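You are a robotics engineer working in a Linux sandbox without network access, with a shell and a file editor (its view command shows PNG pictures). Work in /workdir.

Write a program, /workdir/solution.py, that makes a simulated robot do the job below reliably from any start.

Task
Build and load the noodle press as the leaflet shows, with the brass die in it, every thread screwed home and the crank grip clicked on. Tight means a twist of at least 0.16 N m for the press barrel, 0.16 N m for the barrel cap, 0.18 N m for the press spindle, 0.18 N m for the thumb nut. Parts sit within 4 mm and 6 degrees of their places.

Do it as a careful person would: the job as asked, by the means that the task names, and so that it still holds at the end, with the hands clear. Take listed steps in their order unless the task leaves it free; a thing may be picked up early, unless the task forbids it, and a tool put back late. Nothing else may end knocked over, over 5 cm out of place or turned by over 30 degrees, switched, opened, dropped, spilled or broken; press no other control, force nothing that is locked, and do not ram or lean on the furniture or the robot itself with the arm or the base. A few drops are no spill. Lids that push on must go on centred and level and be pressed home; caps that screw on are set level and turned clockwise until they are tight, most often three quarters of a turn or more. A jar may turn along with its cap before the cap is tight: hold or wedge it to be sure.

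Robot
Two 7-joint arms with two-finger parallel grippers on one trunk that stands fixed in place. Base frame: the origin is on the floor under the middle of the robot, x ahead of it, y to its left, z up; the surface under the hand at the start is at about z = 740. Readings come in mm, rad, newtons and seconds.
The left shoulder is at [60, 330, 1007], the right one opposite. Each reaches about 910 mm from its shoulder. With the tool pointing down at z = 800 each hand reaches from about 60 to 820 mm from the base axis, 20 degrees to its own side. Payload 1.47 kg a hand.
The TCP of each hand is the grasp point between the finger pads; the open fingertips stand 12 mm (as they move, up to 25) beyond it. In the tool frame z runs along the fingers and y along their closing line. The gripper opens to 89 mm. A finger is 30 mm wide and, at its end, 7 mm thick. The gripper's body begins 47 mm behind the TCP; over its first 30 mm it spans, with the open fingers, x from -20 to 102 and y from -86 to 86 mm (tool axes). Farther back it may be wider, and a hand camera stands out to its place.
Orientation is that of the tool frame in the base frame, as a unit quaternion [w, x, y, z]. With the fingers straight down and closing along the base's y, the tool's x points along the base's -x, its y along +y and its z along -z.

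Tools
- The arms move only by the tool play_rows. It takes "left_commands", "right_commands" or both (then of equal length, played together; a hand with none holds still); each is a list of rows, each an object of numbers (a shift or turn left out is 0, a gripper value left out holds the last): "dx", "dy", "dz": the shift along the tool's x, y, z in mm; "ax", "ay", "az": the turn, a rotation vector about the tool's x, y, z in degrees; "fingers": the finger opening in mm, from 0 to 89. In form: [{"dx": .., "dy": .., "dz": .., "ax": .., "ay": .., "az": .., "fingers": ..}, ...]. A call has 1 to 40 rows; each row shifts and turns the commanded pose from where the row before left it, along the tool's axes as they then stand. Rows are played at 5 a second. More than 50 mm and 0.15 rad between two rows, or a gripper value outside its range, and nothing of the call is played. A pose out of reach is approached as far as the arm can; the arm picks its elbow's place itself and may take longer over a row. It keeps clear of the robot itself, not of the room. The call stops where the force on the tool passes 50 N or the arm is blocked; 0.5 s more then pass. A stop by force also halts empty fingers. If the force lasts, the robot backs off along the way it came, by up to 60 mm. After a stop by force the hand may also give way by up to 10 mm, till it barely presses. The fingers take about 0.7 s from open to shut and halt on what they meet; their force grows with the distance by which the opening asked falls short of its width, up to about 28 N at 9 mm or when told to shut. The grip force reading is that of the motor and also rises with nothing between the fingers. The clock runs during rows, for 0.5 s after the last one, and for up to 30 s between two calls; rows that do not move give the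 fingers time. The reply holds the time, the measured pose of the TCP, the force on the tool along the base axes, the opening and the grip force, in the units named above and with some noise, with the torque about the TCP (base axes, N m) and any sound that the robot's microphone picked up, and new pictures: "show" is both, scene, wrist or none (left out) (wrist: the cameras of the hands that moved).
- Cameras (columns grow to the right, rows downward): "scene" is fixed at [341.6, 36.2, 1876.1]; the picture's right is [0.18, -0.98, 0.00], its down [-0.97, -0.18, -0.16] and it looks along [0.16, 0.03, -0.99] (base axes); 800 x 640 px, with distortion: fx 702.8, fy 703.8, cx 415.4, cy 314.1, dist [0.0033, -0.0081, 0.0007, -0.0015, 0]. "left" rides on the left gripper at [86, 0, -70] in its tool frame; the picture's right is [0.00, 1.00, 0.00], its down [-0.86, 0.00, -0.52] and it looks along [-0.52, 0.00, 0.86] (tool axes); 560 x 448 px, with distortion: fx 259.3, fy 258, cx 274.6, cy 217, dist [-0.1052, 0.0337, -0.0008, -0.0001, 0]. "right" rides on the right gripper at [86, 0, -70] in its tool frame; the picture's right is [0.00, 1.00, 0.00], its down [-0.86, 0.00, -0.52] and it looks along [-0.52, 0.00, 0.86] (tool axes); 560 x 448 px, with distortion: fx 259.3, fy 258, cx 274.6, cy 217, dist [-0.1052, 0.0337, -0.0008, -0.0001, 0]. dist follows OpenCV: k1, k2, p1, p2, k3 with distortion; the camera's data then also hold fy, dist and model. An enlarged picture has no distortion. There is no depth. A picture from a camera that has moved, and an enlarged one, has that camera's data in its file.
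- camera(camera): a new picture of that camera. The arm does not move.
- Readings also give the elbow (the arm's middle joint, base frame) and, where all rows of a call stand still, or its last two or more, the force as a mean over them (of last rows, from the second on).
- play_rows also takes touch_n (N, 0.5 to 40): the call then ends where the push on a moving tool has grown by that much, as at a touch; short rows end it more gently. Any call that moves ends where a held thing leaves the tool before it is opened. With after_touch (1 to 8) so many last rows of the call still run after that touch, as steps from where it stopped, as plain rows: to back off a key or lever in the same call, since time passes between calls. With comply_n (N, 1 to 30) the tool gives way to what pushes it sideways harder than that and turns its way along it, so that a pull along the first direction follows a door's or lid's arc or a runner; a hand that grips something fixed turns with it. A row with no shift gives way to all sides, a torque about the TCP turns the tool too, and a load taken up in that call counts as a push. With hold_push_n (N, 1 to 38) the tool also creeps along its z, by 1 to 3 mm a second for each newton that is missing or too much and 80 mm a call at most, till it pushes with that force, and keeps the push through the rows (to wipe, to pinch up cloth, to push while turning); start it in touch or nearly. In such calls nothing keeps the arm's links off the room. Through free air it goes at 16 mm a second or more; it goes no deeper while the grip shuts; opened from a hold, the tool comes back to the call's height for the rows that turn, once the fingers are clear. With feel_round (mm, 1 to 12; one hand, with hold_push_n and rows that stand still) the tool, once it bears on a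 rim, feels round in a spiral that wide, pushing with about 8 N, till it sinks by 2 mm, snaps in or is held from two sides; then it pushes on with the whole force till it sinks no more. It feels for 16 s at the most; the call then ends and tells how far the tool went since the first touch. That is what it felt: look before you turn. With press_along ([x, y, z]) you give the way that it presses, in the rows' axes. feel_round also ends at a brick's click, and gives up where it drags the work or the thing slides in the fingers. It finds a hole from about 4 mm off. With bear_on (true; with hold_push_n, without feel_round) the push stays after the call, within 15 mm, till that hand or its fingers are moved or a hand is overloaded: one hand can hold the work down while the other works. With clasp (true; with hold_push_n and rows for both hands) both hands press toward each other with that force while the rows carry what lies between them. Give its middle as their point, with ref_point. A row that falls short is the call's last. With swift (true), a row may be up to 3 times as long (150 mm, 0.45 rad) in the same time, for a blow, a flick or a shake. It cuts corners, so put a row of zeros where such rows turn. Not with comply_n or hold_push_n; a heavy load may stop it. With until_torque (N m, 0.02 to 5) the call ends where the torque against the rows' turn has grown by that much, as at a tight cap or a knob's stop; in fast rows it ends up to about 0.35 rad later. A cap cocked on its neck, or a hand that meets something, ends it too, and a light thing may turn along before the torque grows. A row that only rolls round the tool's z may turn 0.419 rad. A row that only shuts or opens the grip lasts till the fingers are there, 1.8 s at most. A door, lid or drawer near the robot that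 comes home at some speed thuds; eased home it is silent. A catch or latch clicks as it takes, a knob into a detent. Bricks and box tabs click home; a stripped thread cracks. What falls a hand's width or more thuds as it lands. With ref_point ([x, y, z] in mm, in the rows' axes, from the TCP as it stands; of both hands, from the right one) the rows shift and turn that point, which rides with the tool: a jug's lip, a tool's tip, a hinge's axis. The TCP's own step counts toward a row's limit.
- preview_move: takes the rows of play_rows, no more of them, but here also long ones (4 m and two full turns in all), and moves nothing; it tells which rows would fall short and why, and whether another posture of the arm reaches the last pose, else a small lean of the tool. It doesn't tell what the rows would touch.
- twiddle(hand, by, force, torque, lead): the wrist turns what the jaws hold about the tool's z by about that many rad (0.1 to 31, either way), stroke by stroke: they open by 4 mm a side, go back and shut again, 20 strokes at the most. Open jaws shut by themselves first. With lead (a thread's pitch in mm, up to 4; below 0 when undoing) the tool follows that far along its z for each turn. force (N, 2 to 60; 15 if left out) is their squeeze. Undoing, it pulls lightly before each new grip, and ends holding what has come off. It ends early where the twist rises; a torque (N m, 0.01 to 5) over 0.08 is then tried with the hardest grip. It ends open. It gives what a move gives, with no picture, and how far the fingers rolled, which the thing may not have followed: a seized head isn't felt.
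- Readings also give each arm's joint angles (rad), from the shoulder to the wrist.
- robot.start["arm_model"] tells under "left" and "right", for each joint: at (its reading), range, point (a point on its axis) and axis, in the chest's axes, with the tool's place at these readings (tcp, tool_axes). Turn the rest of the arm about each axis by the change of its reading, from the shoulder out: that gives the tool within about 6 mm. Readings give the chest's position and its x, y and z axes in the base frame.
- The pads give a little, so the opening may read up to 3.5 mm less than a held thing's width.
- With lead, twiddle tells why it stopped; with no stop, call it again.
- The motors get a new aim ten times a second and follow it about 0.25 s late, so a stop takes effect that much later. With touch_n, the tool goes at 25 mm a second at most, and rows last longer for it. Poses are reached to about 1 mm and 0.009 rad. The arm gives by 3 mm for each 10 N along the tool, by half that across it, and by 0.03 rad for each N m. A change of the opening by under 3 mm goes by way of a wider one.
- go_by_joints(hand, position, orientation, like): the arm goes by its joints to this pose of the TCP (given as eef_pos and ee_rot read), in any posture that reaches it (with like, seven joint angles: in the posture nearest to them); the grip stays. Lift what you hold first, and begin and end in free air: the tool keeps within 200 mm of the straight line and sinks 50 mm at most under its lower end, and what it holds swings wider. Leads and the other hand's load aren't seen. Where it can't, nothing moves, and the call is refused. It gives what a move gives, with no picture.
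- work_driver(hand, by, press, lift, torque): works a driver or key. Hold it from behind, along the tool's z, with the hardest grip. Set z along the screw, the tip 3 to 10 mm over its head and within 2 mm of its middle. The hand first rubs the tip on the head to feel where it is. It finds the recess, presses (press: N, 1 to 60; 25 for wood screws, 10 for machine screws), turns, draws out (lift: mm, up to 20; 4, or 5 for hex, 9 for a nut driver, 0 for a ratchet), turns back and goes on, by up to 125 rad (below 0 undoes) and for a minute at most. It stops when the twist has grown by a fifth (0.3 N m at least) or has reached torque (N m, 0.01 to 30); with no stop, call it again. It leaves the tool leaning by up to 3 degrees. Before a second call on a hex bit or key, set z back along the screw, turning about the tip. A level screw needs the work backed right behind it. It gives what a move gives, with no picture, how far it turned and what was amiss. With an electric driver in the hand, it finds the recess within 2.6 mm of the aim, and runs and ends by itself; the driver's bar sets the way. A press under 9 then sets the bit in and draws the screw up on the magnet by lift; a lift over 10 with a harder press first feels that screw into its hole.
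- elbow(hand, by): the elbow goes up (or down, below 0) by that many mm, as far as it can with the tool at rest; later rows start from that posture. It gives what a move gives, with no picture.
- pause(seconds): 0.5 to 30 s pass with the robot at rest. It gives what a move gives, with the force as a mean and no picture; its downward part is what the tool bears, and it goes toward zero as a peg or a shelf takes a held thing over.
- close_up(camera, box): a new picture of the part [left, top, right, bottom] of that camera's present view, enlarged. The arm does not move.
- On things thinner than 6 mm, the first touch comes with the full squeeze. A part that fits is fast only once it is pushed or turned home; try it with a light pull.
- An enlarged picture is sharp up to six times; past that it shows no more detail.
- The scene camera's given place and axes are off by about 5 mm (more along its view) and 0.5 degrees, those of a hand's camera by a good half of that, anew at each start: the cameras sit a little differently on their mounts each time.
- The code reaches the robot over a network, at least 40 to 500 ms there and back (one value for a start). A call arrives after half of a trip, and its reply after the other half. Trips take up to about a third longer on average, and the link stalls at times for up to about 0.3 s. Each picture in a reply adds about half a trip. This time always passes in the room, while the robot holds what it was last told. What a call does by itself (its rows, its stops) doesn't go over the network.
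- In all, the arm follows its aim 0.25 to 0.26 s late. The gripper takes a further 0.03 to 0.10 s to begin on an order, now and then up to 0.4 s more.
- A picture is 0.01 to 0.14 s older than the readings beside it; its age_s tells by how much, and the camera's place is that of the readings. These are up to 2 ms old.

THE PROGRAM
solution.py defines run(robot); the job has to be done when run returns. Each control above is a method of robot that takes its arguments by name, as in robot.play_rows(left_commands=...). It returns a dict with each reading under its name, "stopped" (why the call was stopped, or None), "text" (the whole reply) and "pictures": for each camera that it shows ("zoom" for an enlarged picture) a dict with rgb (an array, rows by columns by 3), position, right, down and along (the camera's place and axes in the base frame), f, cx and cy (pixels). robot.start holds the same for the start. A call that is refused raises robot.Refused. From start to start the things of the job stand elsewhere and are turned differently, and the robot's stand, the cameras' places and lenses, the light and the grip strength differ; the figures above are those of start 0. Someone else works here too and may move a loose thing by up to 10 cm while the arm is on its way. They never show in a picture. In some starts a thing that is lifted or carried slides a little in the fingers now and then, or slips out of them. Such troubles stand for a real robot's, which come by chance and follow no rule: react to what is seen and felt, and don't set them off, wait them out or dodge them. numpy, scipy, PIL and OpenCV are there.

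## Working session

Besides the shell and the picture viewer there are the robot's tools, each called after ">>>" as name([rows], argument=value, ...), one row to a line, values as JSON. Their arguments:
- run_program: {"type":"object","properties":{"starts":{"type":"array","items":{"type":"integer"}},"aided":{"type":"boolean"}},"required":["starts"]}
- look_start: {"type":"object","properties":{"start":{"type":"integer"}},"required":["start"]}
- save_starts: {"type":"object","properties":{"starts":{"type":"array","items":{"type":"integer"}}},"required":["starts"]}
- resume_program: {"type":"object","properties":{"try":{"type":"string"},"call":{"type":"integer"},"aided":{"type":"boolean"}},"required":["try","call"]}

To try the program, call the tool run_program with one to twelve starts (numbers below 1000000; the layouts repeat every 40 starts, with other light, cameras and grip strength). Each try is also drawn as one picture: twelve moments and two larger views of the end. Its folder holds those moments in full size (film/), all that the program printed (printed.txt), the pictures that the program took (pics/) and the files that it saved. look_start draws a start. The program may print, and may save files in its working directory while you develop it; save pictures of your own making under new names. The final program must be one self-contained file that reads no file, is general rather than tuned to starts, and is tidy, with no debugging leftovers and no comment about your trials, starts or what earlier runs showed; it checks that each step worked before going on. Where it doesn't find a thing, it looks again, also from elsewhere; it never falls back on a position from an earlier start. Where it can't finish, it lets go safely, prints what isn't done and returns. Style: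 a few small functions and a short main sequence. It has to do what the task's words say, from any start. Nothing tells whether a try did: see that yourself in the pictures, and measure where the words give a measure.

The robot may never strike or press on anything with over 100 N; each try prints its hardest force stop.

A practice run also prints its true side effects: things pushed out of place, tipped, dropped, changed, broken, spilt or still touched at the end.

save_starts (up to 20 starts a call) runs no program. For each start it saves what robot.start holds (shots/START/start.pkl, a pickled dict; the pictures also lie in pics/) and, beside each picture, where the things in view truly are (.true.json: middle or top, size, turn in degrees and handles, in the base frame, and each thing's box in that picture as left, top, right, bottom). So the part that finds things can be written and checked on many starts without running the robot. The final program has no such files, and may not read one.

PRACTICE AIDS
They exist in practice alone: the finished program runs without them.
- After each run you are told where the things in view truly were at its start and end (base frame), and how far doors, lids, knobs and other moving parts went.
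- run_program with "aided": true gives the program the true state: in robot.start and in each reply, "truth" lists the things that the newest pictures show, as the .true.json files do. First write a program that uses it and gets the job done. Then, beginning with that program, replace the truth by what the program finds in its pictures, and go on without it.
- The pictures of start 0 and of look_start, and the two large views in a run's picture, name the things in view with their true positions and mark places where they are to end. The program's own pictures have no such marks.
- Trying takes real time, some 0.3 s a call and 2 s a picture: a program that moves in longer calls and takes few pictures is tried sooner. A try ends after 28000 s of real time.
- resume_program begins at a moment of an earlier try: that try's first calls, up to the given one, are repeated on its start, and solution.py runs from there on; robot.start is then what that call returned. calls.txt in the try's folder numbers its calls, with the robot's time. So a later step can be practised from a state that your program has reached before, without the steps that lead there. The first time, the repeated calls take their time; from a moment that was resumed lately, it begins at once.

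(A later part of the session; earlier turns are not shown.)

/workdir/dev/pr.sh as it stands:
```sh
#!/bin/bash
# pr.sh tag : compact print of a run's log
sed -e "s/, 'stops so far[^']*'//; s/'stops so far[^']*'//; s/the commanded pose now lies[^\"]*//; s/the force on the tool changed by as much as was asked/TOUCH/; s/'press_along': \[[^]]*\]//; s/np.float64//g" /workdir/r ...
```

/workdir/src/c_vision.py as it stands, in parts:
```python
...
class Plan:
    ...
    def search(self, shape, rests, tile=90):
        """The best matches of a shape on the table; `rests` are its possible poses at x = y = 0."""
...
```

>>> run_program(starts=[1,2,5,6,7,8,9,10], aided=true)

```text
start 1: the program ran to its end; ended at 526 s after 256 calls; force stops 0; side effects: none; picture: runs/022_start1/film.png
truly, at the start (base frame, mm): catch bowl middle [371.0, 175.0, 763.0], turned -103.0 degrees; fine die middle [653.0, 138.0, 747.0], turned -89.0 degrees; slotted die middle [549.0, 338.0, 747.0], turned -172.0 degrees; coarse die middle [619.0, 251.0, 747.0], turned 90.0 degrees; rice dough middle [377.0, -244.0, 769.0], turned 168.0 degrees; press piston middle [803.0, -287.0, 755.0], turned 12.0 degrees; press crank middle [643.0, -295.0, 759.0], turned 87.0 degrees; press barrel middle [377.0, -43.0, 792.0], turned 158.0 degrees; barrel cap middle [375.0, -374.0, 754.0], turned -113.0 degrees; press spindle middle [661.0, -65.0, 799.0], turned -101.0 degrees; thumb nut middle [733.0, -177.0, 747.0], turned 70.0 degrees; crank grip middle [644.0, -148.0, 791.0], turned -101.0 degrees; dough saucer middle [490.0, -280.0, 747.0], turned -90.0 degrees; spindle rack middle [652.0, -109.0, 761.0], turned -101.0 degrees
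truly, at the end (base frame, mm): catch bowl middle [515.0, -48.0, 783.0], turned -165.0 degrees; fine die middle [514.0, -51.0, 852.0], turned -121.0 degrees; slotted die middle [515.0, 65.0, 762.0], turned -81.0 degrees; coarse die middle [515.0, -164.0, 762.0], turned -18.0 degrees; rice dough middle [377.0, -244.0, 769.0], turned 168.0 degrees; press piston middle [803.0, -287.0, 755.0], turned 12.0 degrees; press crank middle [643.0, -295.0, 759.0], turned 87.0 degrees; press barrel middle [519.0, 241.0, 792.0], turned -173.0 degrees; barrel cap middle [375.0, -374.0, 754.0], turned -113.0 degrees; press spindle middle [661.0, -65.0, 799.0], turned -101.0 degrees; thumb nut middle [733.0, -177.0, 747.0], turned 70.0 degrees; crank grip middle [644.0, -148.0, 791.0], turned -101.0 degrees
1.6
 see#35 t365 check_load fine die q0.71 at [652.59 137.25 739.54] yaw-15 change [-0.02  0.    0.46  0.    1.   -0.  ] T[653.0, 137.0, 747.0] yaw-90.0 tilt0 z[740.0, 754.0]
  took left [652.77 137.85 795.61 -15.     0.     0.  ] 51.6
put t368 r445 #191 [] ('left', array([652.77, 137.85, 795.61, -15.  ,   0.  ,   0.  ]))
  INHAND fine die true-nominal [ 0.26 -0.7  -0.4 ] tilt 0 opening 51.6
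 see#36 t372 check_load fine die q0.72 at [512.97 -48.46 874.09] yaw-45 change [-2.54 -0.    3.32 -0.   -3.35  0.  ] T[515.0, -51.0, 884.0] yaw-120.0 tilt0 z[877.0, 892.0]
insert t372 r453 #194 [] ('left', array([515.11, -50.49, 904.67, -45.15,  -0.23,   0.  ]))
  inserted True [513.9  -50.73 847.5 ] aim [514.68 -50.07 847.  ]
 see#37 t383 fit fine die q0.62 at [514.45 -51.36 845.  ] yaw-0 change [-0.23 -1.29  0.    0.    0.    0.  ] T[514.0, -51.0, 852.0] yaw-121.0 tilt0 z[845.0, 859.0]
take t383 r480 #202 ['press barrel'] None
 see#39 t411 take press barrel q0.01 at [686.9  420.35 740.  ] yaw0 change [ -2.68 -17.34   0.     0.     0.     0.  ] T[519.0, 241.0, 792.0] yaw-173.0 tilt0 z[740.0, 845.0]
Looking again: the press barrel is not where it was.
recover t411 r503 #213 [] None
take t429 r534 #217 ['press barrel'] None
 see#43 t448 take press barrel q0.01 at [680.86 450.66 740.  ] yaw0 change [-12.78  12.96   0.     0.     0.     0.  ] T[519.0, 241.0, 792.0] yaw-173.0 tilt0 z[740.0, 845.0]
Looking again: the press barrel is not where it was.
recover t448 r552 #226 [] None
take t463 r577 #230 ['press barrel'] None
 see#47 t480 take press barrel q0.01 at [696.9  420.09 740.  ] yaw0 change [  7.3 -17.6   0.    0.    0.    0. ] T[519.0, 241.0, 792.0] yaw-173.0 tilt0 z[740.0, 845.0]
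Looking again: the press barrel is not where it was.
recover t480 r592 #239 [] None
take t494 r613 #243 ['press barrel'] None
 see#51 t510 take press barrel q0.02 at [671.74 425.43 740.  ] yaw0 change [-17.86 -10.92   0.     0.     0.     0.  ] T[519.0, 241.0, 792.0] yaw-173.0 tilt0 z[740.0, 845.0]
Looking again: the press barrel is not where it was.
recover t510 r624 #252 [] None
Traceback (most recent call last):
  File "solution.py", line 1271, in run
    try: job(bench)
         ~~~^^^^^^^
  File "solution.py", line 1189, in job
    persist(bench, fit, bench, name)
    ~~~~~~~^^^^^^^^^^^^^^^^^^^^^^^^^
  File "solution.py", line 1175, in persist
    raise Trouble("gave up")
<run_path>.Trouble: gave up
JOINTS [-2.7  -0.51 -0.88  0.67 -1.84  1.01 -2.48] [1.47 1.52 2.62 2.52 0.4  2.17 2.86]

start 2: the program ran to its end; ended at 922 s after 418 calls; force stops 0; side effects: none; picture: runs/022_start2/film.png
truly, at the start (base frame, mm): catch bowl middle [413.0, 20.0, 763.0], turned 165.0 degrees; fine die middle [803.0, 312.0, 747.0], turned -118.0 degrees; slotted die middle [681.0, 452.0, 747.0], turned 48.0 degrees; coarse die middle [448.0, 208.0, 747.0], turned -26.0 degrees; rice dough middle [705.0, -296.0, 769.0], turned 23.0 degrees; press piston middle [478.0, -233.0, 755.0], turned 68.0 degrees; press crank middle [579.0, -249.0, 759.0], turned 67.0 degrees; press barrel middle [669.0, 273.0, 792.0], turned -137.0 degrees; barrel cap middle [673.0, 138.0, 754.0], turned 75.0 degrees; press spindle middle [702.0, -40.0, 799.0], turned -89.0 degrees; thumb nut middle [840.0, 75.0, 747.0], turned 118.0 degrees; crank grip middle [704.0, -125.0, 791.0], turned -89.0 degrees; dough saucer middle [540.0, -130.0, 747.0], turned -90.0 degrees
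truly, at the end (base frame, mm): catch bowl middle [567.0, 100.0, 783.0], turned -147.0 degrees; slotted die middle [565.0, 215.0, 762.0], turned -57.0 degrees; coarse die middle [564.0, -14.0, 762.0], turned -130.0 degrees; press crank middle [340.0, 11.0, 759.0], turned 111.0 degrees; press barrel middle [565.0, 100.0, 898.0], turned 14.0 degrees; barrel cap middle [565.0, 100.0, 953.0], turned 60.0 degrees; press spindle middle [565.0, 100.0, 1001.0], turned -142.0 degrees; thumb nut middle [840.0, 75.0, 747.0], turned 118.0 degrees; crank grip middle [704.0, -125.0, 791.0], turned -89.0 degrees; dough saucer middle [540.0, -130.0, 747.0], turned -90.0 degrees; spindle rack middle [703.0, -85.0, 761.0], turned -89.0 degrees
ank slipped out of the fingers.
recover t920 r860 #416 [] None
   [417 t921] play_rows {} [303.2, 60.3, 825.3] [0.0, -0.1, -0.5] 0.1 ['stopped in row 1 (right hand): the held thing left the tool; the commanded pose is now the measured one']
Traceback (most recent call last):
  File "solution.py", line 1171, in persist
    return action(*arguments)
  File "solution.py", line 1145, in fit
    set_aside(bench, other)
    ~~~~~~~~~^^^^^^^^^^^^^^
  File "solution.py", line 1261, in g
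    r = f(*a, **k)
  File "solution.py", line 1139, in set_aside
    put(bench, take(bench, name, spot), spot)
    ~~~^^^^^^^^^^^^^^^^^^^^^^^^^^^^^^^^^^^^^^
  File "solution.py", line 1261, in g
    r = f(*a, **k)
  File "solution.py", line 1042, in put
    bench.travel(arm, place.hover)
    ~~~~~~~~~~~~^^^^^^^^^^^^^^^^^^
  File "solution.py", line 734, in travel
    arm.move(*way)
    ~~~~~~~~^^^^^^
  File "solution.py", line 531, in move
    if self.play(rows[start:start + 40], **options):
       ~~~~~~~~~^^^^^^^^^^^^^^^^^^^^^^^^^^^^^^^^^^^
  File "solution.py", line 518, in play
    raise Trouble(f"the {name} slipped out of the fingers")
<run_path>.Trouble: the press crank slipped out of the fingers

During handling of the above exception, another exception occurred:

Traceback (most recent call last):
  File "solution.py", line 1271, in run
    try: job(bench)
         ~~~^^^^^^^
  File "solution.py", line 1189, in job
    persist(bench, fit, bench, name)
    ~~~~~~~^^^^^^^^^^^^^^^^^^^^^^^^^
  File "solution.py", line 1174, in persist
    recover(bench)
    ~~~~~~~^^^^^^^
  File "solution.py", line 1261, in g
    r = f(*a, **k)
  File "solution.py", line 1165, in recover
    bench.survey()
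    ~~~~~~~~~~~~^^
  File "solution.py", line 758, in survey
    self.park(arm)
    ~~~~~~~~~^^^^^
  File "solution.py", line 738, in park
    self.travel(arm, arm.parking)
    ~~~~~~~~~~~^^^^^^^^^^^^^^^^^^
  File "solution.py", line 734, in travel
    arm.move(*way)
    ~~~~~~~~^^^^^^
  File "solution.py", line 531, in move
    if self.play(rows[start:start + 40], **options):
       ~~~~~~~~~^^^^^^^^^^^^^^^^^^^^^^^^^^^^^^^^^^^
  File "solution.py", line 520, in play
    raise Trouble(f"the {self.side} arm was stopped: {reply['stopped'] or 'out of reach'}")
<run_path>.Trouble: the right arm was stopped: stopped in row 1 (right hand): the held thing left the tool; the commanded pose is now the measured one
JOINTS [-2.72 -1.19 -0.41  0.85 -1.76  0.31 -2.81] [1.07 1.68 2.68 2.35 1.11 2.14 2.48]

start 5: the program ran to its end; ended at 498 s after 184 calls; force stops 0; side effects: np coarse is still touched; picture: runs/022_start5/film.png
truly, at the start (base frame, mm): catch bowl middle [517.0, 178.0, 763.0], turned 106.0 degrees; fine die middle [681.0, 73.0, 747.0], turned -98.0 degrees; slotted die middle [502.0, 291.0, 747.0], turned 89.0 degrees; coarse die middle [639.0, 162.0, 747.0], turned -145.0 degrees; rice dough middle [325.0, -332.0, 769.0], turned -43.0 degrees; press piston middle [462.0, -439.0, 755.0], turned -90.0 degrees; press crank middle [673.0, -35.0, 759.0], turned 158.0 degrees; press barrel middle [574.0, 391.0, 792.0], turned -173.0 degrees; barrel cap middle [594.0, -284.0, 754.0], turned -101.0 degrees; press spindle middle [701.0, -121.0, 799.0], turned -82.0 degrees; thumb nut middle [795.0, -48.0, 747.0], turned -10.0 degrees; crank grip middle [713.0, -205.0, 791.0], turned -82.0 degrees; dough saucer middle [490.0, -280.0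, 747.0], turned -90.0 degrees
truly, at the end (base frame, mm): catch bowl middle [517.0, 178.0, 763.0], turned 106.0 degrees; fine die middle [681.0, 73.0, 747.0], turned -98.0 degrees; slotted die middle [515.0, 65.0, 762.0], turned -148.0 degrees; coarse die middle [336.0, 119.0, 747.0], turned -132.0 degrees; press piston middle [462.0, -439.0, 755.0], turned -90.0 degrees; press crank middle [673.0, -35.0, 759.0], turned 158.0 degrees; press barrel middle [574.0, 391.0, 792.0], turned -173.0 degrees; barrel cap middle [594.0, -284.0, 754.0], turned -101.0 degrees; press spindle middle [701.0, -121.0, 799.0], turned -82.0 degrees; thumb nut middle [795.0, -48.0, 747.0], turned -10.0 degrees; crank grip middle [713.0, -205.0, 791.0], turned -82.0 degrees; dough saucer middle [490.0, -280.0, 747.0], turned -90.0 degrees
was asked; the commanded pose now lies on the row's line, as far along as the tool got"]
  inserted False [340.11 117.95 744.5 ] aim [340. 120. 740.]
  INHAND coarse die true-nominal [-0.79 -1.63 -4.41] tilt 0 opening 50.9
 see#35 t469 check_load coarse die q0.52 at [338.15 117.   760.58] yaw60 change [-5.08 -0.    6.74 -0.   -4.62  0.  ] T[339.0, 118.0, 771.0] yaw-131.0 tilt0 z[764.0, 778.0]
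insert t469 r543 #172 [] ('right', array([339.34, 118.86, 798.7 ,  60.  ,  14.9 ,   0.  ]))
   [179 t477] play_rows {'touch_n': 4} [339.7, 118.6, 775.1] [-0.1, -0.6, -0.2] 50.9 ["stopped in row 5 (right hand): the force on the tool changed by as much as was asked; the commanded pose now lies on the row's line, as far along as the tool got"]
   [181 t495] play_rows {'hold_push_n': 8, 'feel_round': 4, 'press_along': [-0.26137584862126223, 0.004952519196760166, 0.9652243979050263]} [338.4, 119.4, 774.9] [1.3, -1.7, 7.8] 50.9 ['the right tool went since the first touch: [-1.2, 0.2, 0.0]']
   [183 t498] play_rows {'touch_n': 4} [337.9, 118.9, 774.9] [-0.1, -0.1, 1.1] 50.9 ["stopped in row 4 (right hand): the force on the tool changed by as much as was asked; the commanded pose now lies on the row's line, as far along as the tool got"]
  inserted False [336.86 119.85 744.41] aim [340. 120. 740.]
Traceback (most recent call last):
  File "solution.py", line 1171, in persist
    return action(*arguments)
  File "solution.py", line 1147, in fit
    put(bench, arm)
    ~~~^^^^^^^^^^^^
  File "solution.py", line 1261, in g
    r = f(*a, **k)
  File "solution.py", line 1057, in put
    raise Trouble(f"the {name} does not go in")
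<run_path>.Trouble: the coarse die does not go in

During handling of the above exception, another exception occurred:

Traceback (most recent call last):
  File "solution.py", line 1271, in run
    try: job(bench)
         ~~~^^^^^^^
  File "solution.py", line 1189, in job
    persist(bench, fit, bench, name)
    ~~~~~~~^^^^^^^^^^^^^^^^^^^^^^^^^
  File "solution.py", line 1174, in persist
    recover(bench)
    ~~~~~~~^^^^^^^
  File "solution.py", line 1261, in g
    r = f(*a, **k)
  File "solution.py", line 1164, in recover
    put(bench, arm, spot)
    ~~~^^^^^^^^^^^^^^^^^^
  File "solution.py", line 1261, in g
    r = f(*a, **k)
  File "solution.py", line 1057, in put
    raise Trouble(f"the {name} does not go in")
<run_path>.Trouble: the coarse die does not go in
JOINTS [-2.71 -0.53 -0.44  0.91 -1.53  0.39 -2.4 ] [1.13 1.58 2.63 2.37 0.41 2.42 2.85]

start 6: the program ran to its end; ended at 177 s after 80 calls; force stops 0; side effects: none; picture: runs/022_start6/film.png
truly, at the start (base frame, mm): catch bowl middle [353.0, -5.0, 763.0], turned -77.0 degrees; fine die middle [443.0, 244.0, 747.0], turned 149.0 degrees; slotted die middle [617.0, 225.0, 747.0], turned 73.0 degrees; coarse die middle [645.0, 114.0, 747.0], turned -126.0 degrees; rice dough middle [306.0, -166.0, 769.0], turned 113.0 degrees; press piston middle [638.0, -400.0, 755.0], turned -3.0 degrees; press crank middle [532.0, -476.0, 759.0], turned 92.0 degrees; press barrel middle [665.0, -143.0, 792.0], turned -14.0 degrees; barrel cap middle [785.0, -121.0, 754.0], turned -104.0 degrees; press spindle middle [620.0, -240.0, 799.0], turned -66.0 degrees; thumb nut middle [819.0, -284.0, 747.0], turned 18.0 degrees; crank grip middle [655.0, -318.0, 791.0], turned -66.0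 degrees; dough saucer middle [490.0, -330.0, 747.0], turned -90.0 degrees; spindle rack middle [638.0, -281.0, 761.0], turned -66.0 degrees
truly, at the end (base frame, mm): catch bowl middle [353.0, -5.0, 763.0], turned -77.0 degrees; fine die middle [443.0, 244.0, 747.0], turned 149.0 degrees; slotted die middle [515.0, 15.0, 762.0], turned 172.0 degrees; coarse die middle [645.0, 114.0, 747.0], turned -126.0 degrees; rice dough middle [306.0, -166.0, 769.0], turned 113.0 degrees; press piston middle [638.0, -400.0, 755.0], turned -3.0 degrees; press crank middle [532.0, -476.0, 759.0], turned 92.0 degrees; press barrel middle [665.0, -143.0, 792.0], turned -14.0 degrees; barrel cap middle [785.0, -121.0, 754.0], turned -104.0 degrees; press spindle middle [620.0, -240.0, 799.0], turned -66.0 degrees; thumb nut middle [819.0, -284.0, 747.0], turned 18.0 degrees; crank grip middle [655.0, -318.0, 791.0], turned -66.0 degrees
, 445.6, 1045.3] [0.2, -0.7, -1.0] 62.3 ['the left forearm leant on something, up to 24 N', 'hardest press of base, trunk or arm so far: 34 N']
Traceback (most recent call last):
  File "solution.py", line 1171, in persist
    return action(*arguments)
  File "solution.py", line 1146, in fit
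    arm = take(bench, name)
  File "solution.py", line 1261, in g
    r = f(*a, **k)
  File "solution.py", line 973, in take
    bench.travel(arm, pick.hover)
    ~~~~~~~~~~~~^^^^^^^^^^^^^^^^^
  File "solution.py", line 730, in travel
    self.park(other)
    ~~~~~~~~~^^^^^^^
  File "solution.py", line 738, in park
    self.travel(arm, arm.parking)
    ~~~~~~~~~~~^^^^^^^^^^^^^^^^^^
  File "solution.py", line 734, in travel
    arm.move(*way)
    ~~~~~~~~^^^^^^
  File "solution.py", line 531, in move
    if self.play(rows[start:start + 40], **options):
       ~~~~~~~~~^^^^^^^^^^^^^^^^^^^^^^^^^^^^^^^^^^^
  File "solution.py", line 520, in play
    raise Trouble(f"the {self.side} arm was stopped: {reply['stopped'] or 'out of reach'}")
<run_path>.Trouble: the left arm was stopped: stopped in row 14 (left hand): the arm was blocked (forearm on something outside); the commanded pose is now the measured one

During handling of the above exception, another exception occurred:

Traceback (most recent call last):
  File "solution.py", line 1271, in run
    try: job(bench)
         ~~~^^^^^^^
  File "solution.py", line 1189, in job
    persist(bench, fit, bench, name)
    ~~~~~~~^^^^^^^^^^^^^^^^^^^^^^^^^
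  File "solution.py", line 1174, in persist
    recover(bench)
    ~~~~~~~^^^^^^^
  File "solution.py", line 1261, in g
    r = f(*a, **k)
  File "solution.py", line 1165, in recover
    bench.survey()
    ~~~~~~~~~~~~^^
  File "solution.py", line 758, in survey
    self.park(arm)
    ~~~~~~~~~^^^^^
  File "solution.py", line 738, in park
    self.travel(arm, arm.parking)
    ~~~~~~~~~~~^^^^^^^^^^^^^^^^^^
  File "solution.py", line 734, in travel
    arm.move(*way)
    ~~~~~~~~^^^^^^
  File "solution.py", line 531, in move
    if self.play(rows[start:start + 40], **options):
       ~~~~~~~~~^^^^^^^^^^^^^^^^^^^^^^^^^^^^^^^^^^^
  File "solution.py", line 520, in play
    raise Trouble(f"the {self.side} arm was stopped: {reply['stopped'] or 'out of reach'}")
<run_path>.Trouble: the left arm was stopped: stopped in row 2 (left hand): the arm was blocked; the commanded pose is now the measured one
JOINTS [-2.71 -0.76 -0.7   1.01 -1.42  0.99 -2.43] [1.3  1.51 2.56 2.33 0.39 2.15 2.88]

start 7: the program ran to its end; ended at 477 s after 249 calls; force stops 0; side effects: none; picture: runs/022_start7/film.png
truly, at the start (base frame, mm): catch bowl middle [602.0, 195.0, 763.0], turned 3.0 degrees; fine die middle [783.0, -75.0, 747.0], turned -128.0 degrees; slotted die middle [744.0, 265.0, 747.0], turned 37.0 degrees; coarse die middle [698.0, 56.0, 747.0], turned 171.0 degrees; rice dough middle [492.0, -326.0, 769.0], turned -157.0 degrees; press piston middle [624.0, -348.0, 755.0], turned 65.0 degrees; press crank middle [743.0, -190.0, 759.0], turned -174.0 degrees; press barrel middle [497.0, 322.0, 792.0], turned -131.0 degrees; barrel cap middle [745.0, -282.0, 754.0], turned -83.0 degrees; press spindle middle [616.0, -139.0, 799.0], turned -81.0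 degrees; thumb nut middle [643.0, -19.0, 747.0], turned -117.0 degrees; crank grip middle [629.0, -223.0, 791.0], turned -81.0 degrees
truly, at the end (base frame, mm): catch bowl middle [517.0, -1.0, 783.0], turned -96.0 degrees; fine die middle [515.0, 1.0, 852.0], turned -114.0 degrees; slotted die middle [516.0, 114.0, 762.0], turned -39.0 degrees; coarse die middle [515.0, -114.0, 762.0], turned 107.0 degrees; rice dough middle [492.0, -326.0, 769.0], turned -157.0 degrees; press piston middle [624.0, -348.0, 755.0], turned 65.0 degrees; press crank middle [743.0, -190.0, 759.0], turned -174.0 degrees; press barrel middle [442.0, 288.0, 792.0], turned -127.0 degrees; barrel cap middle [745.0, -282.0, 754.0], turned -83.0 degrees; press spindle middle [616.0, -139.0, 799.0], turned -81.0 degrees; thumb nut middle [643.0, -19.0, 747.0], turned -117.0 degrees; crank grip middle [629.0, -223.0, 791.0], turned -81.0 degrees

put t301 r332 #180 [] ('right', array([782.52, -74.96, 798.72,  15.  ,  15.  ,   0.  ]))
  INHAND fine die true-nominal [-0.24  0.35  0.3 ] tilt 1 opening 51.6
 see#31 t307 check_load fine die q0.77 at [515.74  -0.08 877.97] yaw30 change [ 0.34  0.    0.85  0.    1.09 -0.  ] T[515.0, 0.0, 886.0] yaw-113.0 tilt1 z[878.0, 893.0]
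insert t307 r339 #184 [] ('right', array([514.47,  -0.14, 907.72,  29.96,  14.99,   0.  ]))
   [190 t315] play_rows {'touch_n': 4} [515.0, -0.3, 877.6] [-0.4, -0.1, -2.7] 51.6 ["stopped in row 9 (right hand): the force on the tool changed by as much as was asked; the commanded pose now lies on the row's line, as far along as the tool got"]
  inserted True [515.56  -0.18 848.3 ] aim [514.91   0.11 847.  ]
 see#32 t320 fit fine die q0.55 at [515.09   0.87 845.  ] yaw-0 change [ 0.18  0.76  0.    0.    0.   -0.  ] T[515.0, 1.0, 852.0] yaw-114.0 tilt0 z[845.0, 859.0]
take t320 r372 #196 ['press barrel'] None
 see#34 t351 take press barrel q0.13 at [493.74 303.65 740.  ] yaw0 change [ -2.99 -19.19   0.     0.     0.     0.  ] T[442.0, 288.0, 792.0] yaw-127.0 tilt0 z[740.0, 845.0]
Looking again: the press barrel is not where it was.
recover t351 r401 #206 [] None
take t369 r437 #210 ['press barrel'] None
 see#38 t388 take press barrel q0.01 at [697.39 383.65 740.  ] yaw0 change [-7.08 18.48  0.    0.    0.    0.  ] T[442.0, 288.0, 792.0] yaw-127.0 tilt0 z[740.0, 845.0]
Looking again: the press barrel is not where it was.
recover t388 r457 #219 [] None
take t406 r492 #223 ['press barrel'] None
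 see#42 t426 take press barrel q0.01 at [699.69 382.57 740.  ] yaw0 change [-4.79 18.74  0.    0.    0.    0.  ] T[442.0, 288.0, 792.0] yaw-127.0 tilt0 z[740.0, 845.0]
Looking again: the press barrel is not where it was.
recover t426 r508 #232 [] None
take t443 r538 #236 ['press barrel'] None
 see#46 t461 take press barrel q0.01 at [695.45 383.23 740.  ] yaw0 change [-7.71 19.41  0.    0.    0.    0.  ] T[442.0, 288.0, 792.0] yaw-127.0 tilt0 z[740.0, 845.0]
Looking again: the press barrel is not where it was.
recover t461 r553 #245 [] None
Traceback (most recent call last):
  File "solution.py", line 1271, in run
    try: job(bench)
         ~~~^^^^^^^
  File "solution.py", line 1189, in job
    persist(bench, fit, bench, name)
    ~~~~~~~^^^^^^^^^^^^^^^^^^^^^^^^^
  File "solution.py", line 1175, in persist
    raise Trouble("gave up")
<run_path>.Trouble: gave up
JOINTS [-2.7  -0.59 -0.04  0.8  -1.82  0.85 -2.22] [0.07 1.53 2.62 2.38 0.41 2.14 2.44]

start 8: the program ran to its end; ended at 321 s after 117 calls; force stops 0; side effects: none; picture: runs/022_start8/film.png
truly, at the start (base frame, mm): catch bowl middle [400.0, 144.0, 763.0], turned 37.0 degrees; fine die middle [637.0, -37.0, 747.0], turned -84.0 degrees; slotted die middle [616.0, 75.0, 747.0], turned -135.0 degrees; coarse die middle [619.0, 244.0, 747.0], turned 27.0 degrees; rice dough middle [640.0, -354.0, 769.0], turned 173.0 degrees; press piston middle [490.0, -427.0, 755.0], turned 84.0 degrees; press crank middle [380.0, -147.0, 759.0], turned 150.0 degrees; press barrel middle [734.0, 149.0, 792.0], turned -10.0 degrees; barrel cap middle [723.0, -11.0, 754.0], turned 175.0 degrees; press spindle middle [654.0, -117.0, 799.0], turned -85.0 degrees; thumb nut middle [598.0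, -469.0, 747.0], turned -28.0 degrees; crank grip middle [661.0, -202.0, 791.0], turned -85.0 degrees; dough saucer middle [490.0, -280.0, 747.0], turned -90.0 degrees
truly, at the end (base frame, mm): catch bowl middle [400.0, 144.0, 763.0], turned 37.0 degrees; fine die middle [637.0, -37.0, 747.0], turned -84.0 degrees; slotted die middle [515.0, 64.0, 762.0], turned -40.0 degrees; coarse die middle [516.0, -189.0, 766.0], turned -82.0 degrees; rice dough middle [640.0, -354.0, 769.0], turned 173.0 degrees; press piston middle [490.0, -427.0, 755.0], turned 84.0 degrees; press crank middle [380.0, -147.0, 759.0], turned 150.0 degrees; press barrel middle [734.0, 149.0, 792.0], turned -10.0 degrees; barrel cap middle [723.0, -11.0, 754.0], turned 175.0 degrees; press spindle middle [654.0, -117.0, 799.0], turned -85.0 degrees; thumb nut middle [598.0, -469.0, 747.0], turned -28.0 degrees; crank grip middle [661.0, -202.0, 791.0], turned -85.0 degrees; dough saucer middle [490.0, -280.0, 747.0], turned -90.0 degrees; spindle rack middle [658.0, -162.0, 761.0], turned -85.0 degrees
ning 51.3
 see#21 t211 check_load coarse die q0.62 at [ 516.52 -163.74  885.47] yaw-120 change [-2.12 -0.    1.3  -0.    0.25 -0.  ] T[516.0, -164.0, 893.0] yaw-93.0 tilt0 z[886.0, 900.0]
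insert t211 r248 #98 [] ('left', array([ 513.6 , -167.27,  916.17, -120.13,  -14.7 ,    0.  ]))
   [99 t215] play_rows {} [513.4, -167.7, 837.2] [0.1, -1.0, 0.0] 0.0 ['heard: thud', 'stopped in row 10 (left hand): the held thing left the tool; the commanded pose is now the measured one']
Looking again: the coarse die slipped out of the fingers.
recover t216 r253 #100 [] None
Traceback (most recent call last):
  File "solution.py", line 1171, in persist
    return action(*arguments)
  File "solution.py", line 1147, in fit
    put(bench, arm)
    ~~~^^^^^^^^^^^^
  File "solution.py", line 1261, in g
    r = f(*a, **k)
  File "solution.py", line 1054, in put
    if insert(arm, pose, 2) if spot is not None else insert(arm, frame(-2 * UP) @ pose, step.rim - step.rest):
                                                     ~~~~~~^^^^^^^^^^^^^^^^^^^^^^^^^^^^^^^^^^^^^^^^^^^^^^^^^^
  File "solution.py", line 1261, in g
    r = f(*a, **k)
  File "solution.py", line 1020, in insert
    arm.settle(raised(arm.unwound(arm.load.stance(pose)), rim + 3), foot)
    ~~~~~~~~~~^^^^^^^^^^^^^^^^^^^^^^^^^^^^^^^^^^^^^^^^^^^^^^^^^^^^^^^^^^^
  File "solution.py", line 545, in settle
    self.move(goal, step=step)
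    ~~~~~~~~~^^^^^^^^^^^^^^^^^
  File "solution.py", line 531, in move
    if self.play(rows[start:start + 40], **options):
       ~~~~~~~~~^^^^^^^^^^^^^^^^^^^^^^^^^^^^^^^^^^^
  File "solution.py", line 518, in play
    raise Trouble(f"the {name} slipped out of the fingers")
<run_path>.Trouble: the coarse die slipped out of the fingers

During handling of the above exception, another exception occurred:

Traceback (most recent call last):
  File "solution.py", line 1271, in run
    try: job(bench)
         ~~~^^^^^^^
  File "solution.py", line 1189, in job
    persist(bench, fit, bench, name)
    ~~~~~~~^^^^^^^^^^^^^^^^^^^^^^^^^
  File "solution.py", line 1174, in persist
    recover(bench)
    ~~~~~~~^^^^^^^
  File "solution.py", line 1261, in g
    r = f(*a, **k)
  File "solution.py", line 1165, in recover
    bench.survey()
    ~~~~~~~~~~~~^^
  File "solution.py", line 778, in survey
    raise Trouble("not found: " + ", ".join(set(wanted) - set(self.poses)))
<run_path>.Trouble: not found: coarse die
JOINTS [-2.73 -0.52 -0.34  0.68 -1.47  1.01 -2.44] [1.02 1.43 2.63 2.2  0.42 2.43 2.82]

start 9: the program ran to its end; ended at 428 s after 185 calls; force stops 0; side effects: none; picture: runs/022_start9/film.png
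truly, at the start (base frame, mm): catch bowl middle [562.0, 488.0, 763.0], turned -138.0 degrees; fine die middle [734.0, 225.0, 747.0], turned -80.0 degrees; slotted die middle [286.0, 152.0, 747.0], turned 107.0 degrees; coarse die middle [679.0, 360.0, 747.0], turned 119.0 degrees; rice dough middle [852.0, -254.0, 769.0], turned 130.0 degrees; press piston middle [289.0, -59.0, 755.0], turned -1.0 degrees; press crank middle [689.0, -10.0, 759.0], turned 144.0 degrees; press barrel middle [511.0, 298.0, 792.0], turned -11.0 degrees; barrel cap middle [582.0, -344.0, 754.0], turned 59.0 degrees; press spindle middle [615.0, -142.0, 799.0], turned -82.0 degrees; thumb nut middle [783.0, -163.0, 747.0], turned 55.0 degrees; crank grip middle [626.0, -227.0, 791.0], turned -82.0 degrees; dough saucer middle [490.0, -230.0, 747.0], turned -90.0 degrees; spindle rack middle [621.0, -187.0, 761.0], turned -82.0 degrees
truly, at the end (base frame, mm): catch bowl middle [515.0, -1.0, 783.0], turned 116.0 degrees; fine die middle [524.0, 39.0, 857.0], turned -136.0 degrees; slotted die middle [516.0, 116.0, 762.0], turned 126.0 degrees; coarse die middle [515.0, -115.0, 762.0], turned 180.0 degrees; rice dough middle [852.0, -254.0, 769.0], turned 130.0 degrees; press piston middle [289.0, -59.0, 755.0], turned -1.0 degrees; press crank middle [689.0, -10.0, 759.0], turned 144.0 degrees; press barrel middle [511.0, 298.0, 792.0], turned -11.0 degrees; barrel cap middle [582.0, -344.0, 754.0], turned 59.0 degrees; press spindle middle [615.0, -142.0, 799.0], turned -82.0 degrees; thumb nut middle [783.0, -163.0, 747.0], turned 55.0 degrees; crank grip middle [626.0, -227.0, 791.0], turned -82.0 degrees; dough saucer middle [490.0, -230.0, 747.0], turned -90.0 degrees; spindle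 rack middle [621.0, -187.0, 761.0], turned -82.0 degrees
 q0.35 at [513.01  -1.77 760.  ] yaw-0 change [-1.   -1.37  0.    0.    0.   -0.  ] T[515.0, -1.0, 783.0] yaw116.0 tilt0 z[760.0, 806.0]
take t294 r313 #150 ['fine die'] None
 see#29 t312 take fine die q0.58 at [732.94 224.34 740.  ] yaw0 change [-0.76 -1.04  0.    0.    0.    0.  ] T[734.0, 225.0, 747.0] yaw-80.0 tilt0 z[740.0, 754.0]
  INHAND fine die true-nominal [ 1.06 -0.52  0.  ] tilt 0 opening 51.3
 see#30 t319 check_load fine die q0.47 at [730.82 224.48 737.29] yaw-0 change [-2.12 -0.    2.7  -0.   -3.29  0.  ] T[734.0, 224.0, 747.0] yaw-80.0 tilt0 z[740.0, 754.0]
  took left [732.94 224.34 795.61  -0.     0.     0.  ] 51.3
put t322 r339 #166 [] ('left', array([732.94, 224.34, 795.61,  -0.  ,   0.  ,   0.  ]))
   [167 t326] play_rows {} [511.8, -0.5, 957.9] [0.3, -0.1, -0.1] 0.1 ['stopped in row 11 (left hand): the held thing left the tool; the commanded pose is now the measured one']
Looking again: the fine die slipped out of the fingers.
recover t327 r344 #168 [] None
Traceback (most recent call last):
  File "solution.py", line 1171, in persist
    return action(*arguments)
  File "solution.py", line 1147, in fit
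    put(bench, arm)
    ~~~^^^^^^^^^^^^
  File "solution.py", line 1261, in g
    r = f(*a, **k)
  File "solution.py", line 1042, in put
    bench.travel(arm, place.hover)
    ~~~~~~~~~~~~^^^^^^^^^^^^^^^^^^
  File "solution.py", line 734, in travel
    arm.move(*way)
    ~~~~~~~~^^^^^^
  File "solution.py", line 531, in move
    if self.play(rows[start:start + 40], **options):
       ~~~~~~~~~^^^^^^^^^^^^^^^^^^^^^^^^^^^^^^^^^^^
  File "solution.py", line 518, in play
    raise Trouble(f"the {name} slipped out of the fingers")
<run_path>.Trouble: the fine die slipped out of the fingers

During handling of the above exception, another exception occurred:

Traceback (most recent call last):
  File "solution.py", line 1271, in run
    try: job(bench)
         ~~~^^^^^^^
  File "solution.py", line 1189, in job
    persist(bench, fit, bench, name)
    ~~~~~~~^^^^^^^^^^^^^^^^^^^^^^^^^
  File "solution.py", line 1174, in persist
    recover(bench)
    ~~~~~~~^^^^^^^
  File "solution.py", line 1261, in g
    r = f(*a, **k)
  File "solution.py", line 1165, in recover
    bench.survey()
    ~~~~~~~~~~~~^^
  File "solution.py", line 778, in survey
    raise Trouble("not found: " + ", ".join(set(wanted) - set(self.poses)))
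<run_path>.Trouble: not found: fine die
JOINTS [-2.69 -0.89  0.07  1.04 -1.96  0.73 -2.68] [0.39 1.64 2.62 2.4  0.56 2.59 2.44]

start 10: the program ran to its end; ended at 1237 s after 496 calls; force stops 0; side effects: none; picture: runs/022_start10/film.png
truly, at the start (base frame, mm): catch bowl middle [384.0, 182.0, 763.0], turned -116.0 degrees; fine die middle [783.0, -39.0, 747.0], turned 104.0 degrees; slotted die middle [364.0, 326.0, 747.0], turned 47.0 degrees; coarse die middle [718.0, 278.0, 747.0], turned 37.0 degrees; rice dough middle [395.0, -60.0, 769.0], turned 166.0 degrees; press piston middle [623.0, -443.0, 755.0], turned 131.0 degrees; press crank middle [757.0, -311.0, 759.0], turned 97.0 degrees; press barrel middle [570.0, 393.0, 792.0], turned -164.0 degrees; barrel cap middle [512.0, -515.0, 754.0], turned 57.0 degrees; press spindle middle [651.0, -150.0, 799.0], turned -97.0 degrees; thumb nut middle [702.0, 73.0, 747.0], turned 22.0 degrees; crank grip middle [640.0, -234.0, 791.0], turned -97.0 degrees; dough saucer middle [490.0, -280.0, 747.0], turned -90.0 degrees; spindle rack middle [645.0, -195.0, 761.0], turned -97.0 degrees
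truly, at the end (base frame, mm): catch bowl middle [517.0, -50.0, 783.0], turned -175.0 degrees; slotted die middle [517.0, 63.0, 762.0], turned 123.0 degrees; coarse die middle [515.0, -166.0, 762.0], turned 95.0 degrees; press crank middle [521.0, -83.0, 1047.0], turned -80.0 degrees; press barrel middle [515.0, -50.0, 898.0], turned -25.0 degrees; barrel cap middle [515.0, -50.0, 953.0], turned 106.0 degrees; press spindle middle [515.0, -50.0, 1001.0], turned -144.0 degrees; thumb nut middle [515.0, -50.0, 1048.0], turned 1.0 degrees; crank grip middle [527.0, -119.0, 1061.0], turned -74.0 degrees
, 1069.2] [0.5, 0.5, -0.6] 42.1 ['fingers rolled: 15.533', 'strokes: 6']
   [455 t1162] twiddle {'hand': 'left', 'by': 30, 'lead': 1.25, 'force': 20, 'torque': 0.27} [514.6, -49.8, 1068.6] [0.3, -0.1, 0.2] 42.1 ['fingers rolled: 3.7', 'strokes: 4', 'stopped: the twist at the wrist rose to the torque asked for']
 see#75 t1165 fit thumb nut q0.29 at [ 515.43  -51.15 1040.  ] yaw-0 change [ 0.11 -0.16  0.    0.    0.   -0.  ] T[515.0, -50.0, 1048.0] yaw1.0 tilt0 z[1040.0, 1055.0]
 see#76 t1165 fit press crank q0.36 at [ 514.5  -50.4 1028. ] yaw-79 change [ 0.    0.    0.    0.    0.   10.84] T[521.0, -83.0, 1047.0] yaw-81.0 tilt0 z[1028.0, 1067.0]
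take t1165 r1091 #459 ['crank grip'] None
 see#78 t1192 take crank grip q0.45 at [ 640.27 -234.71  770.  ] yaw83 change [-1.39  0.39 -0.    0.    0.   -0.  ] T[640.0, -234.0, 791.0] yaw-97.0 tilt0 z[770.0, 812.0]
  INHAND crank grip true-nominal [-0.27 -0.28  0.  ] tilt 0 opening 22.6
 see#79 t1199 check_load crank grip q0.41 at [ 640.   -234.8   769.19] yaw8 change [-0.27 -0.    0.81  0.    1.26  0.  ] T[640.0, -235.0, 791.0] yaw-96.0 tilt0 z[770.0, 812.0]
  took right [ 640.27 -234.71  856.25    8.     -0.      0.  ] 22.6
put t1202 r1115 #477 [] ('right', array([ 640.27, -234.71,  856.25,    8.  ,   -0.  ,    0.  ]))
 see#80 t1207 put press crank q0.49 at [ 514.44  -50.22 1028.  ] yaw-80 change [-0.06  0.18  0.    0.    0.   -0.8 ] T[521.0, -83.0, 1047.0] yaw-81.0 tilt0 z[1028.0, 1067.0]
  INHAND crank grip true-nominal [ 0.31 -0.31  0.1 ] tilt 0 opening 22.6
 see#81 t1209 check_load crank grip q0.43 at [ 527.3  -118.91 1083.34] yaw30 change [-0.4   0.    0.56 -0.    1.01 -0.  ] T[528.0, -119.0, 1105.0] yaw-74.0 tilt0 z[1084.0, 1126.0]
insert t1209 r1123 #482 [] ('right', array([ 527.28, -119.31, 1129.9 ,   30.  ,    0.11,    0.  ]))
   [486 t1220] play_rows {'touch_n': 4} [526.5, -119.0, 1085.9] [0.8, -0.3, 0.4] 22.6 ['heard: snap', "stopped in row 33 (right hand): the force on the tool changed by as much as was asked; the commanded pose now lies on the row's line, as far along as the tool got"]
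  inserted True [ 526.77 -118.98 1040.  ] aim [ 526.48 -119.17 1040.  ]
click t1221 r1133 #487 [] ('right', array([ 526.5 , -119.  , 1085.9 ,   30.02,    0.08,   -0.14]))
 see#82 t1232 fit crank grip q0.61 at [ 526.77 -118.93 1040.  ] yaw0 change [0.29 0.24 0.   0.   0.   0.  ] T[527.0, -119.0, 1061.0] yaw-74.0 tilt0 z[1040.0, 1082.0]
JOINTS [-2.73 -1.28 -0.77  0.65 -1.82  0.11 -3.  ] [1.36 1.64 2.61 2.51 0.88 2.28 2.68]
```

```bash
cd /workdir; for s in 1 2 5 6 7 8 9 10; do echo == $s; python - $s <<'E'
import re,sys
L=open(f'/workdir/runs/022_start{sys.argv[1]}/printed.txt').read().split('\n')
out=[]
for i,l in enumerate(L):
    if 'INHAND' in l:
        m=re.search(r'INHAND (.*) true-nominal \[(.*)\] tilt (\d+)',l); v=[float(x) for x in m[2].split()]
        c=re.search(r'q([\d.]+) .* change \[(.*?)\]',L[i+1]); ch=[float(x) for x in c[2].split()]
        if max(map(abs,v))>1.9 or int(m[3])>1: print('  ',L[i+1].split()[0],m[1],v,'tilt',m[3],'q',c[1],[ch[0],ch[2],ch[4]])
    if 'Looking' in l or 'leant' in l or 'passed its limit' in l: print(l[:230])
    if 'inserted False' in l: print(l[:100])
E
done
```

```text
== 1
Looking again: the press barrel slipped out of the fingers.
   see#31 catch bowl [0.05, 1.79, -0.83] tilt 2 q 0.56 [-1.96, 1.9, -0.51]
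Looking again: the press barrel is not where it was.
Looking again: the press barrel is not where it was.
Looking again: the press barrel is not where it was.
Looking again: the press barrel is not where it was.
== 2
Looking again: the slotted die slipped out of the fingers.
Looking again: the press crank slipped out of the fingers.
== 5
Looking again: the slotted die is not where it was.
   see#30 coarse die [-0.6, -1.2, -5.2] tilt 3 q 0.47 [-5.8, 7.19, -7.98]
  inserted False [ 514.63 -165.43  759.61] aim [ 514.98 -165.23  755.5 ]
   see#31 coarse die [-0.57, -1.37, -4.6] tilt 1 q 0.53 [-4.84, 7.45, -4.68]
  inserted False [ 514.   -165.25  759.41] aim [ 514.98 -165.23  755.5 ]
   see#32 coarse die [-0.36, -1.28, -4.1] tilt 0 q 0.51 [-5.09, 7.48, -4.92]
  inserted False [ 514.06 -165.31  759.52] aim [ 514.98 -165.23  755.5 ]
Looking again: the coarse die does not go in.
   see#33 coarse die [-0.21, -1.42, -4.6] tilt 0 q 0.51 [-5.32, 7.25, -5.33]
  inserted False [339.43 117.85 744.31] aim [340. 120. 740.]
   see#34 coarse die [-0.8, -1.51, -4.39] tilt 1 q 0.48 [-5.34, 7.27, -5.03]
  inserted False [340.11 117.95 744.5 ] aim [340. 120. 740.]
   see#35 coarse die [-0.79, -1.63, -4.41] tilt 0 q 0.52 [-5.08, 6.74, -4.62]
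  inserted False [336.86 119.85 744.41] aim [340. 120. 740.]
== 6
   [39 t100] play_rows {} [269.4, 539.9, 1063.6] [0.1, 0.3, 0.8] 64.0 ['the left forearm leant on something, up to 32 N', 'hardest press of base, trunk or arm so far: 32 N', 'stopped in row 3 (left hand): the arm was blocked; the 
Looking again: the left arm was stopped: stopped in row 3 (left hand): the arm was blocked; the commanded pose is now the measured one.
   [77 t175] play_rows {} [301.5, 441.4, 1045.6] [-0.2, 1.0, 0.1] 62.3 ['the left forearm leant on something, up to 25 N', 'hardest press of base, trunk or arm so far: 32 N', 'stopped in row 14 (left hand): the arm was blocked (fo
   [78 t176] play_rows {} [301.5, 441.6, 1045.4] [-0.4, -0.1, -0.4] 62.3 ['the left forearm leant on something, up to 11 N', 'hardest press of base, trunk or arm so far: 32 N']
Looking again: the left arm was stopped: stopped in row 14 (left hand): the arm was blocked (forearm on something outside); the commanded pose is now the measured one.
   [79 t177] play_rows {} [297.0, 446.2, 1045.9] [-0.7, 0.5, 0.5] 62.3 ['the left forearm leant on something, up to 43 N', 'hardest press of base, trunk or arm so far: 34 N', 'stopped in row 2 (left hand): the arm was blocked; the
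   [80 t177] play_rows {} [296.6, 445.6, 1045.3] [0.2, -0.7, -1.0] 62.3 ['the left forearm leant on something, up to 24 N', 'hardest press of base, trunk or arm so far: 34 N']
== 7
   see#26 catch bowl [2.32, 0.24, -1.02] tilt 4 q 0.35 [2.06, -3.18, -0.07]
Looking again: the press barrel is not where it was.
Looking again: the press barrel is not where it was.
Looking again: the press barrel is not where it was.
Looking again: the press barrel is not where it was.
== 8
Looking again: the coarse die slipped out of the fingers.
== 9
Looking again: the fine die slipped out of the fingers.
== 10
```

```bash
cd /workdir; dev/pr.sh 022_start6 330 | head -12; dev/pr.sh 022_start6 330 | grep -n "\[7[0-9] " | head -5; ls runs/022_start6/pics | head -20
```

```text
take t83 r129 #36 ['slotted die'] None
   [39 t100] play_rows {} [269.4, 539.9, 1063.6] [0.1, 0.3, 0.8] 64.0 ['the left forearm leant on something, up to 32 N', 'hardest press of base, trunk or arm so far: 32 N', 'stopped in row 3 (left hand): the arm was blocked; the commanded pose is now the measured one']
   [40 t101] play_rows {} [269.5, 539.9, 1063.5] [1.2, 0.2, 0.0] 64.0 ['hardest press of base, trunk or arm so far: 32 N']
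Looking again: the left arm was stopped: stopped in row 3 (left hand): the arm was blocked; the commanded pose is now the measured one.
recover t101 r145 #40 [] None
   [41 t102] play_rows {} [249.6, 560.2, 1081.1] [-0.9, -0.7, 0.3] 64.0 ['hardest press of base, trunk or arm so far: 32 N']
take t102 r177 #42 ['slotted die'] None
   [43 t121] play_rows {} [249.7, 560.1, 1081.1] [0.7, -0.5, -0.5] 64.0 ['hardest press of base, trunk or arm so far: 32 N']
   [44 t125] play_rows {} [616.4, 225.4, 795.0] [0.0, 0.3, 0.3] 64.0 ['hardest press of base, trunk or arm so far: 32 N']
   [45 t126] play_rows {} [616.3, 225.6, 795.3] [0.7, -0.4, 0.1] 64.0 ['hardest press of base, trunk or arm so far: 32 N']
   [47 t129] play_rows {} [616.3, 225.6, 795.2] [0.2, 0.6, 1.0] 64.0 ['hardest press of base, trunk or arm so far: 32 N']
   [48 t130] play_rows {} [613.9, 225.5, 795.3] [0.5, -0.5, 0.1] 64.0 ['hardest press of base, trunk or arm so far: 32 N']
39:   [70 t160] play_rows {'touch_n': 4} [514.2, 15.4, 782.9] [0.4, 0.7, 1.7] 51.8 ['hardest press of base, trunk or arm so far: 32 N']
41:   [71 t161] play_rows {} [514.1, 14.5, 782.4] [-0.7, -0.2, 0.1] 62.3 ['hardest press of base, trunk or arm so far: 32 N']
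42:   [72 t162] play_rows {} [514.6, 14.1, 792.6] [0.2, 0.0, -0.1] 62.3 ['hardest press of base, trunk or arm so far: 32 N']
43:   [73 t165] play_rows {} [514.5, 13.4, 914.5] [0.1, 0.4, -0.4] 62.3 ['hardest press of base, trunk or arm so far: 32 N']
44:   [74 t166] play_rows {} [514.5, 13.5, 914.3] [-0.2, -0.2, 0.2] 62.3 ['hardest press of base, trunk or arm so far: 32 N']
000_left.json
000_left.png
000_right.json
000_right.png
000_scene.json
000_scene.png
007_scene.json
007_scene.png
011_left.json
011_left.png
015_left.json
015_left.png
018_left.json
018_left.png
022_left.json
022_left.png
025_left.json
025_left.png
031_right.json
031_right.png
```

View /workdir/runs/022_start6/film.png

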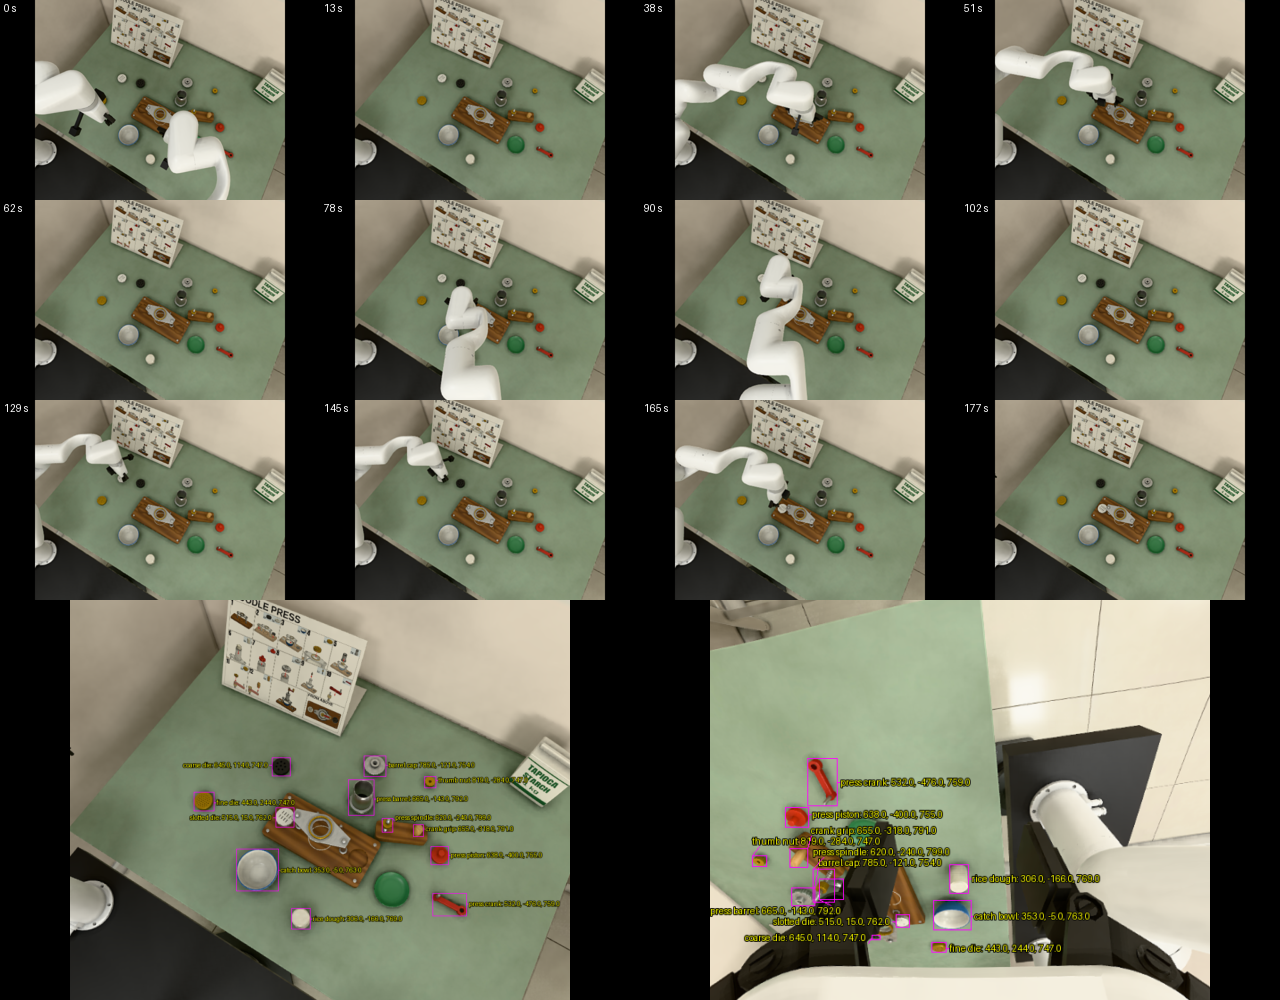

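```bash
cd /workdir/dev; cat data.py mont.py; ls ../shots | head -80 | tr '\n' ' '
```

```text
import pickle,json,glob,numpy as np
def shots(s):
    d=pickle.load(open(f'/workdir/shots/{s}/start.pkl','rb'))
    out={}
    for cam,p in d['pictures'].items():
        t=json.load(open(glob.glob(f'/workdir/shots/{s}/pics/*{cam}.true.json')[0]))
        T=[v for v in t.values() if isinstance(v,list)][0]
        out[cam]=(p,{x['name']:x for x in T})
    return d,out
def layout(s):
    d,o=shots(s); T={}
    for c in o: T.update(o[c][1])
    return T
import sys,pickle,numpy as np,cv2
def mont(ims,cols=2,size=None,out='/tmp/m.png'):
    size=size or (ims[0].shape[1],ims[0].shape[0])
    rows=(len(ims)+cols-1)//cols
    m=np.zeros((rows*size[1],cols*size[0],3),np.uint8)
    for j,im in enumerate(ims):
        m[(j//cols)*size[1]:(j//cols+1)*size[1],(j%cols)*size[0]:(j%cols+1)*size[0]]=cv2.resize(np.ascontiguousarray(im),size,interpolation=cv2.INTER_AREA)
    cv2.imwrite(out,m[...,::-1])
0 1 10 11 12 13 14 15 16 17 18 19 2 3 4 5 6 7 8 9 
```

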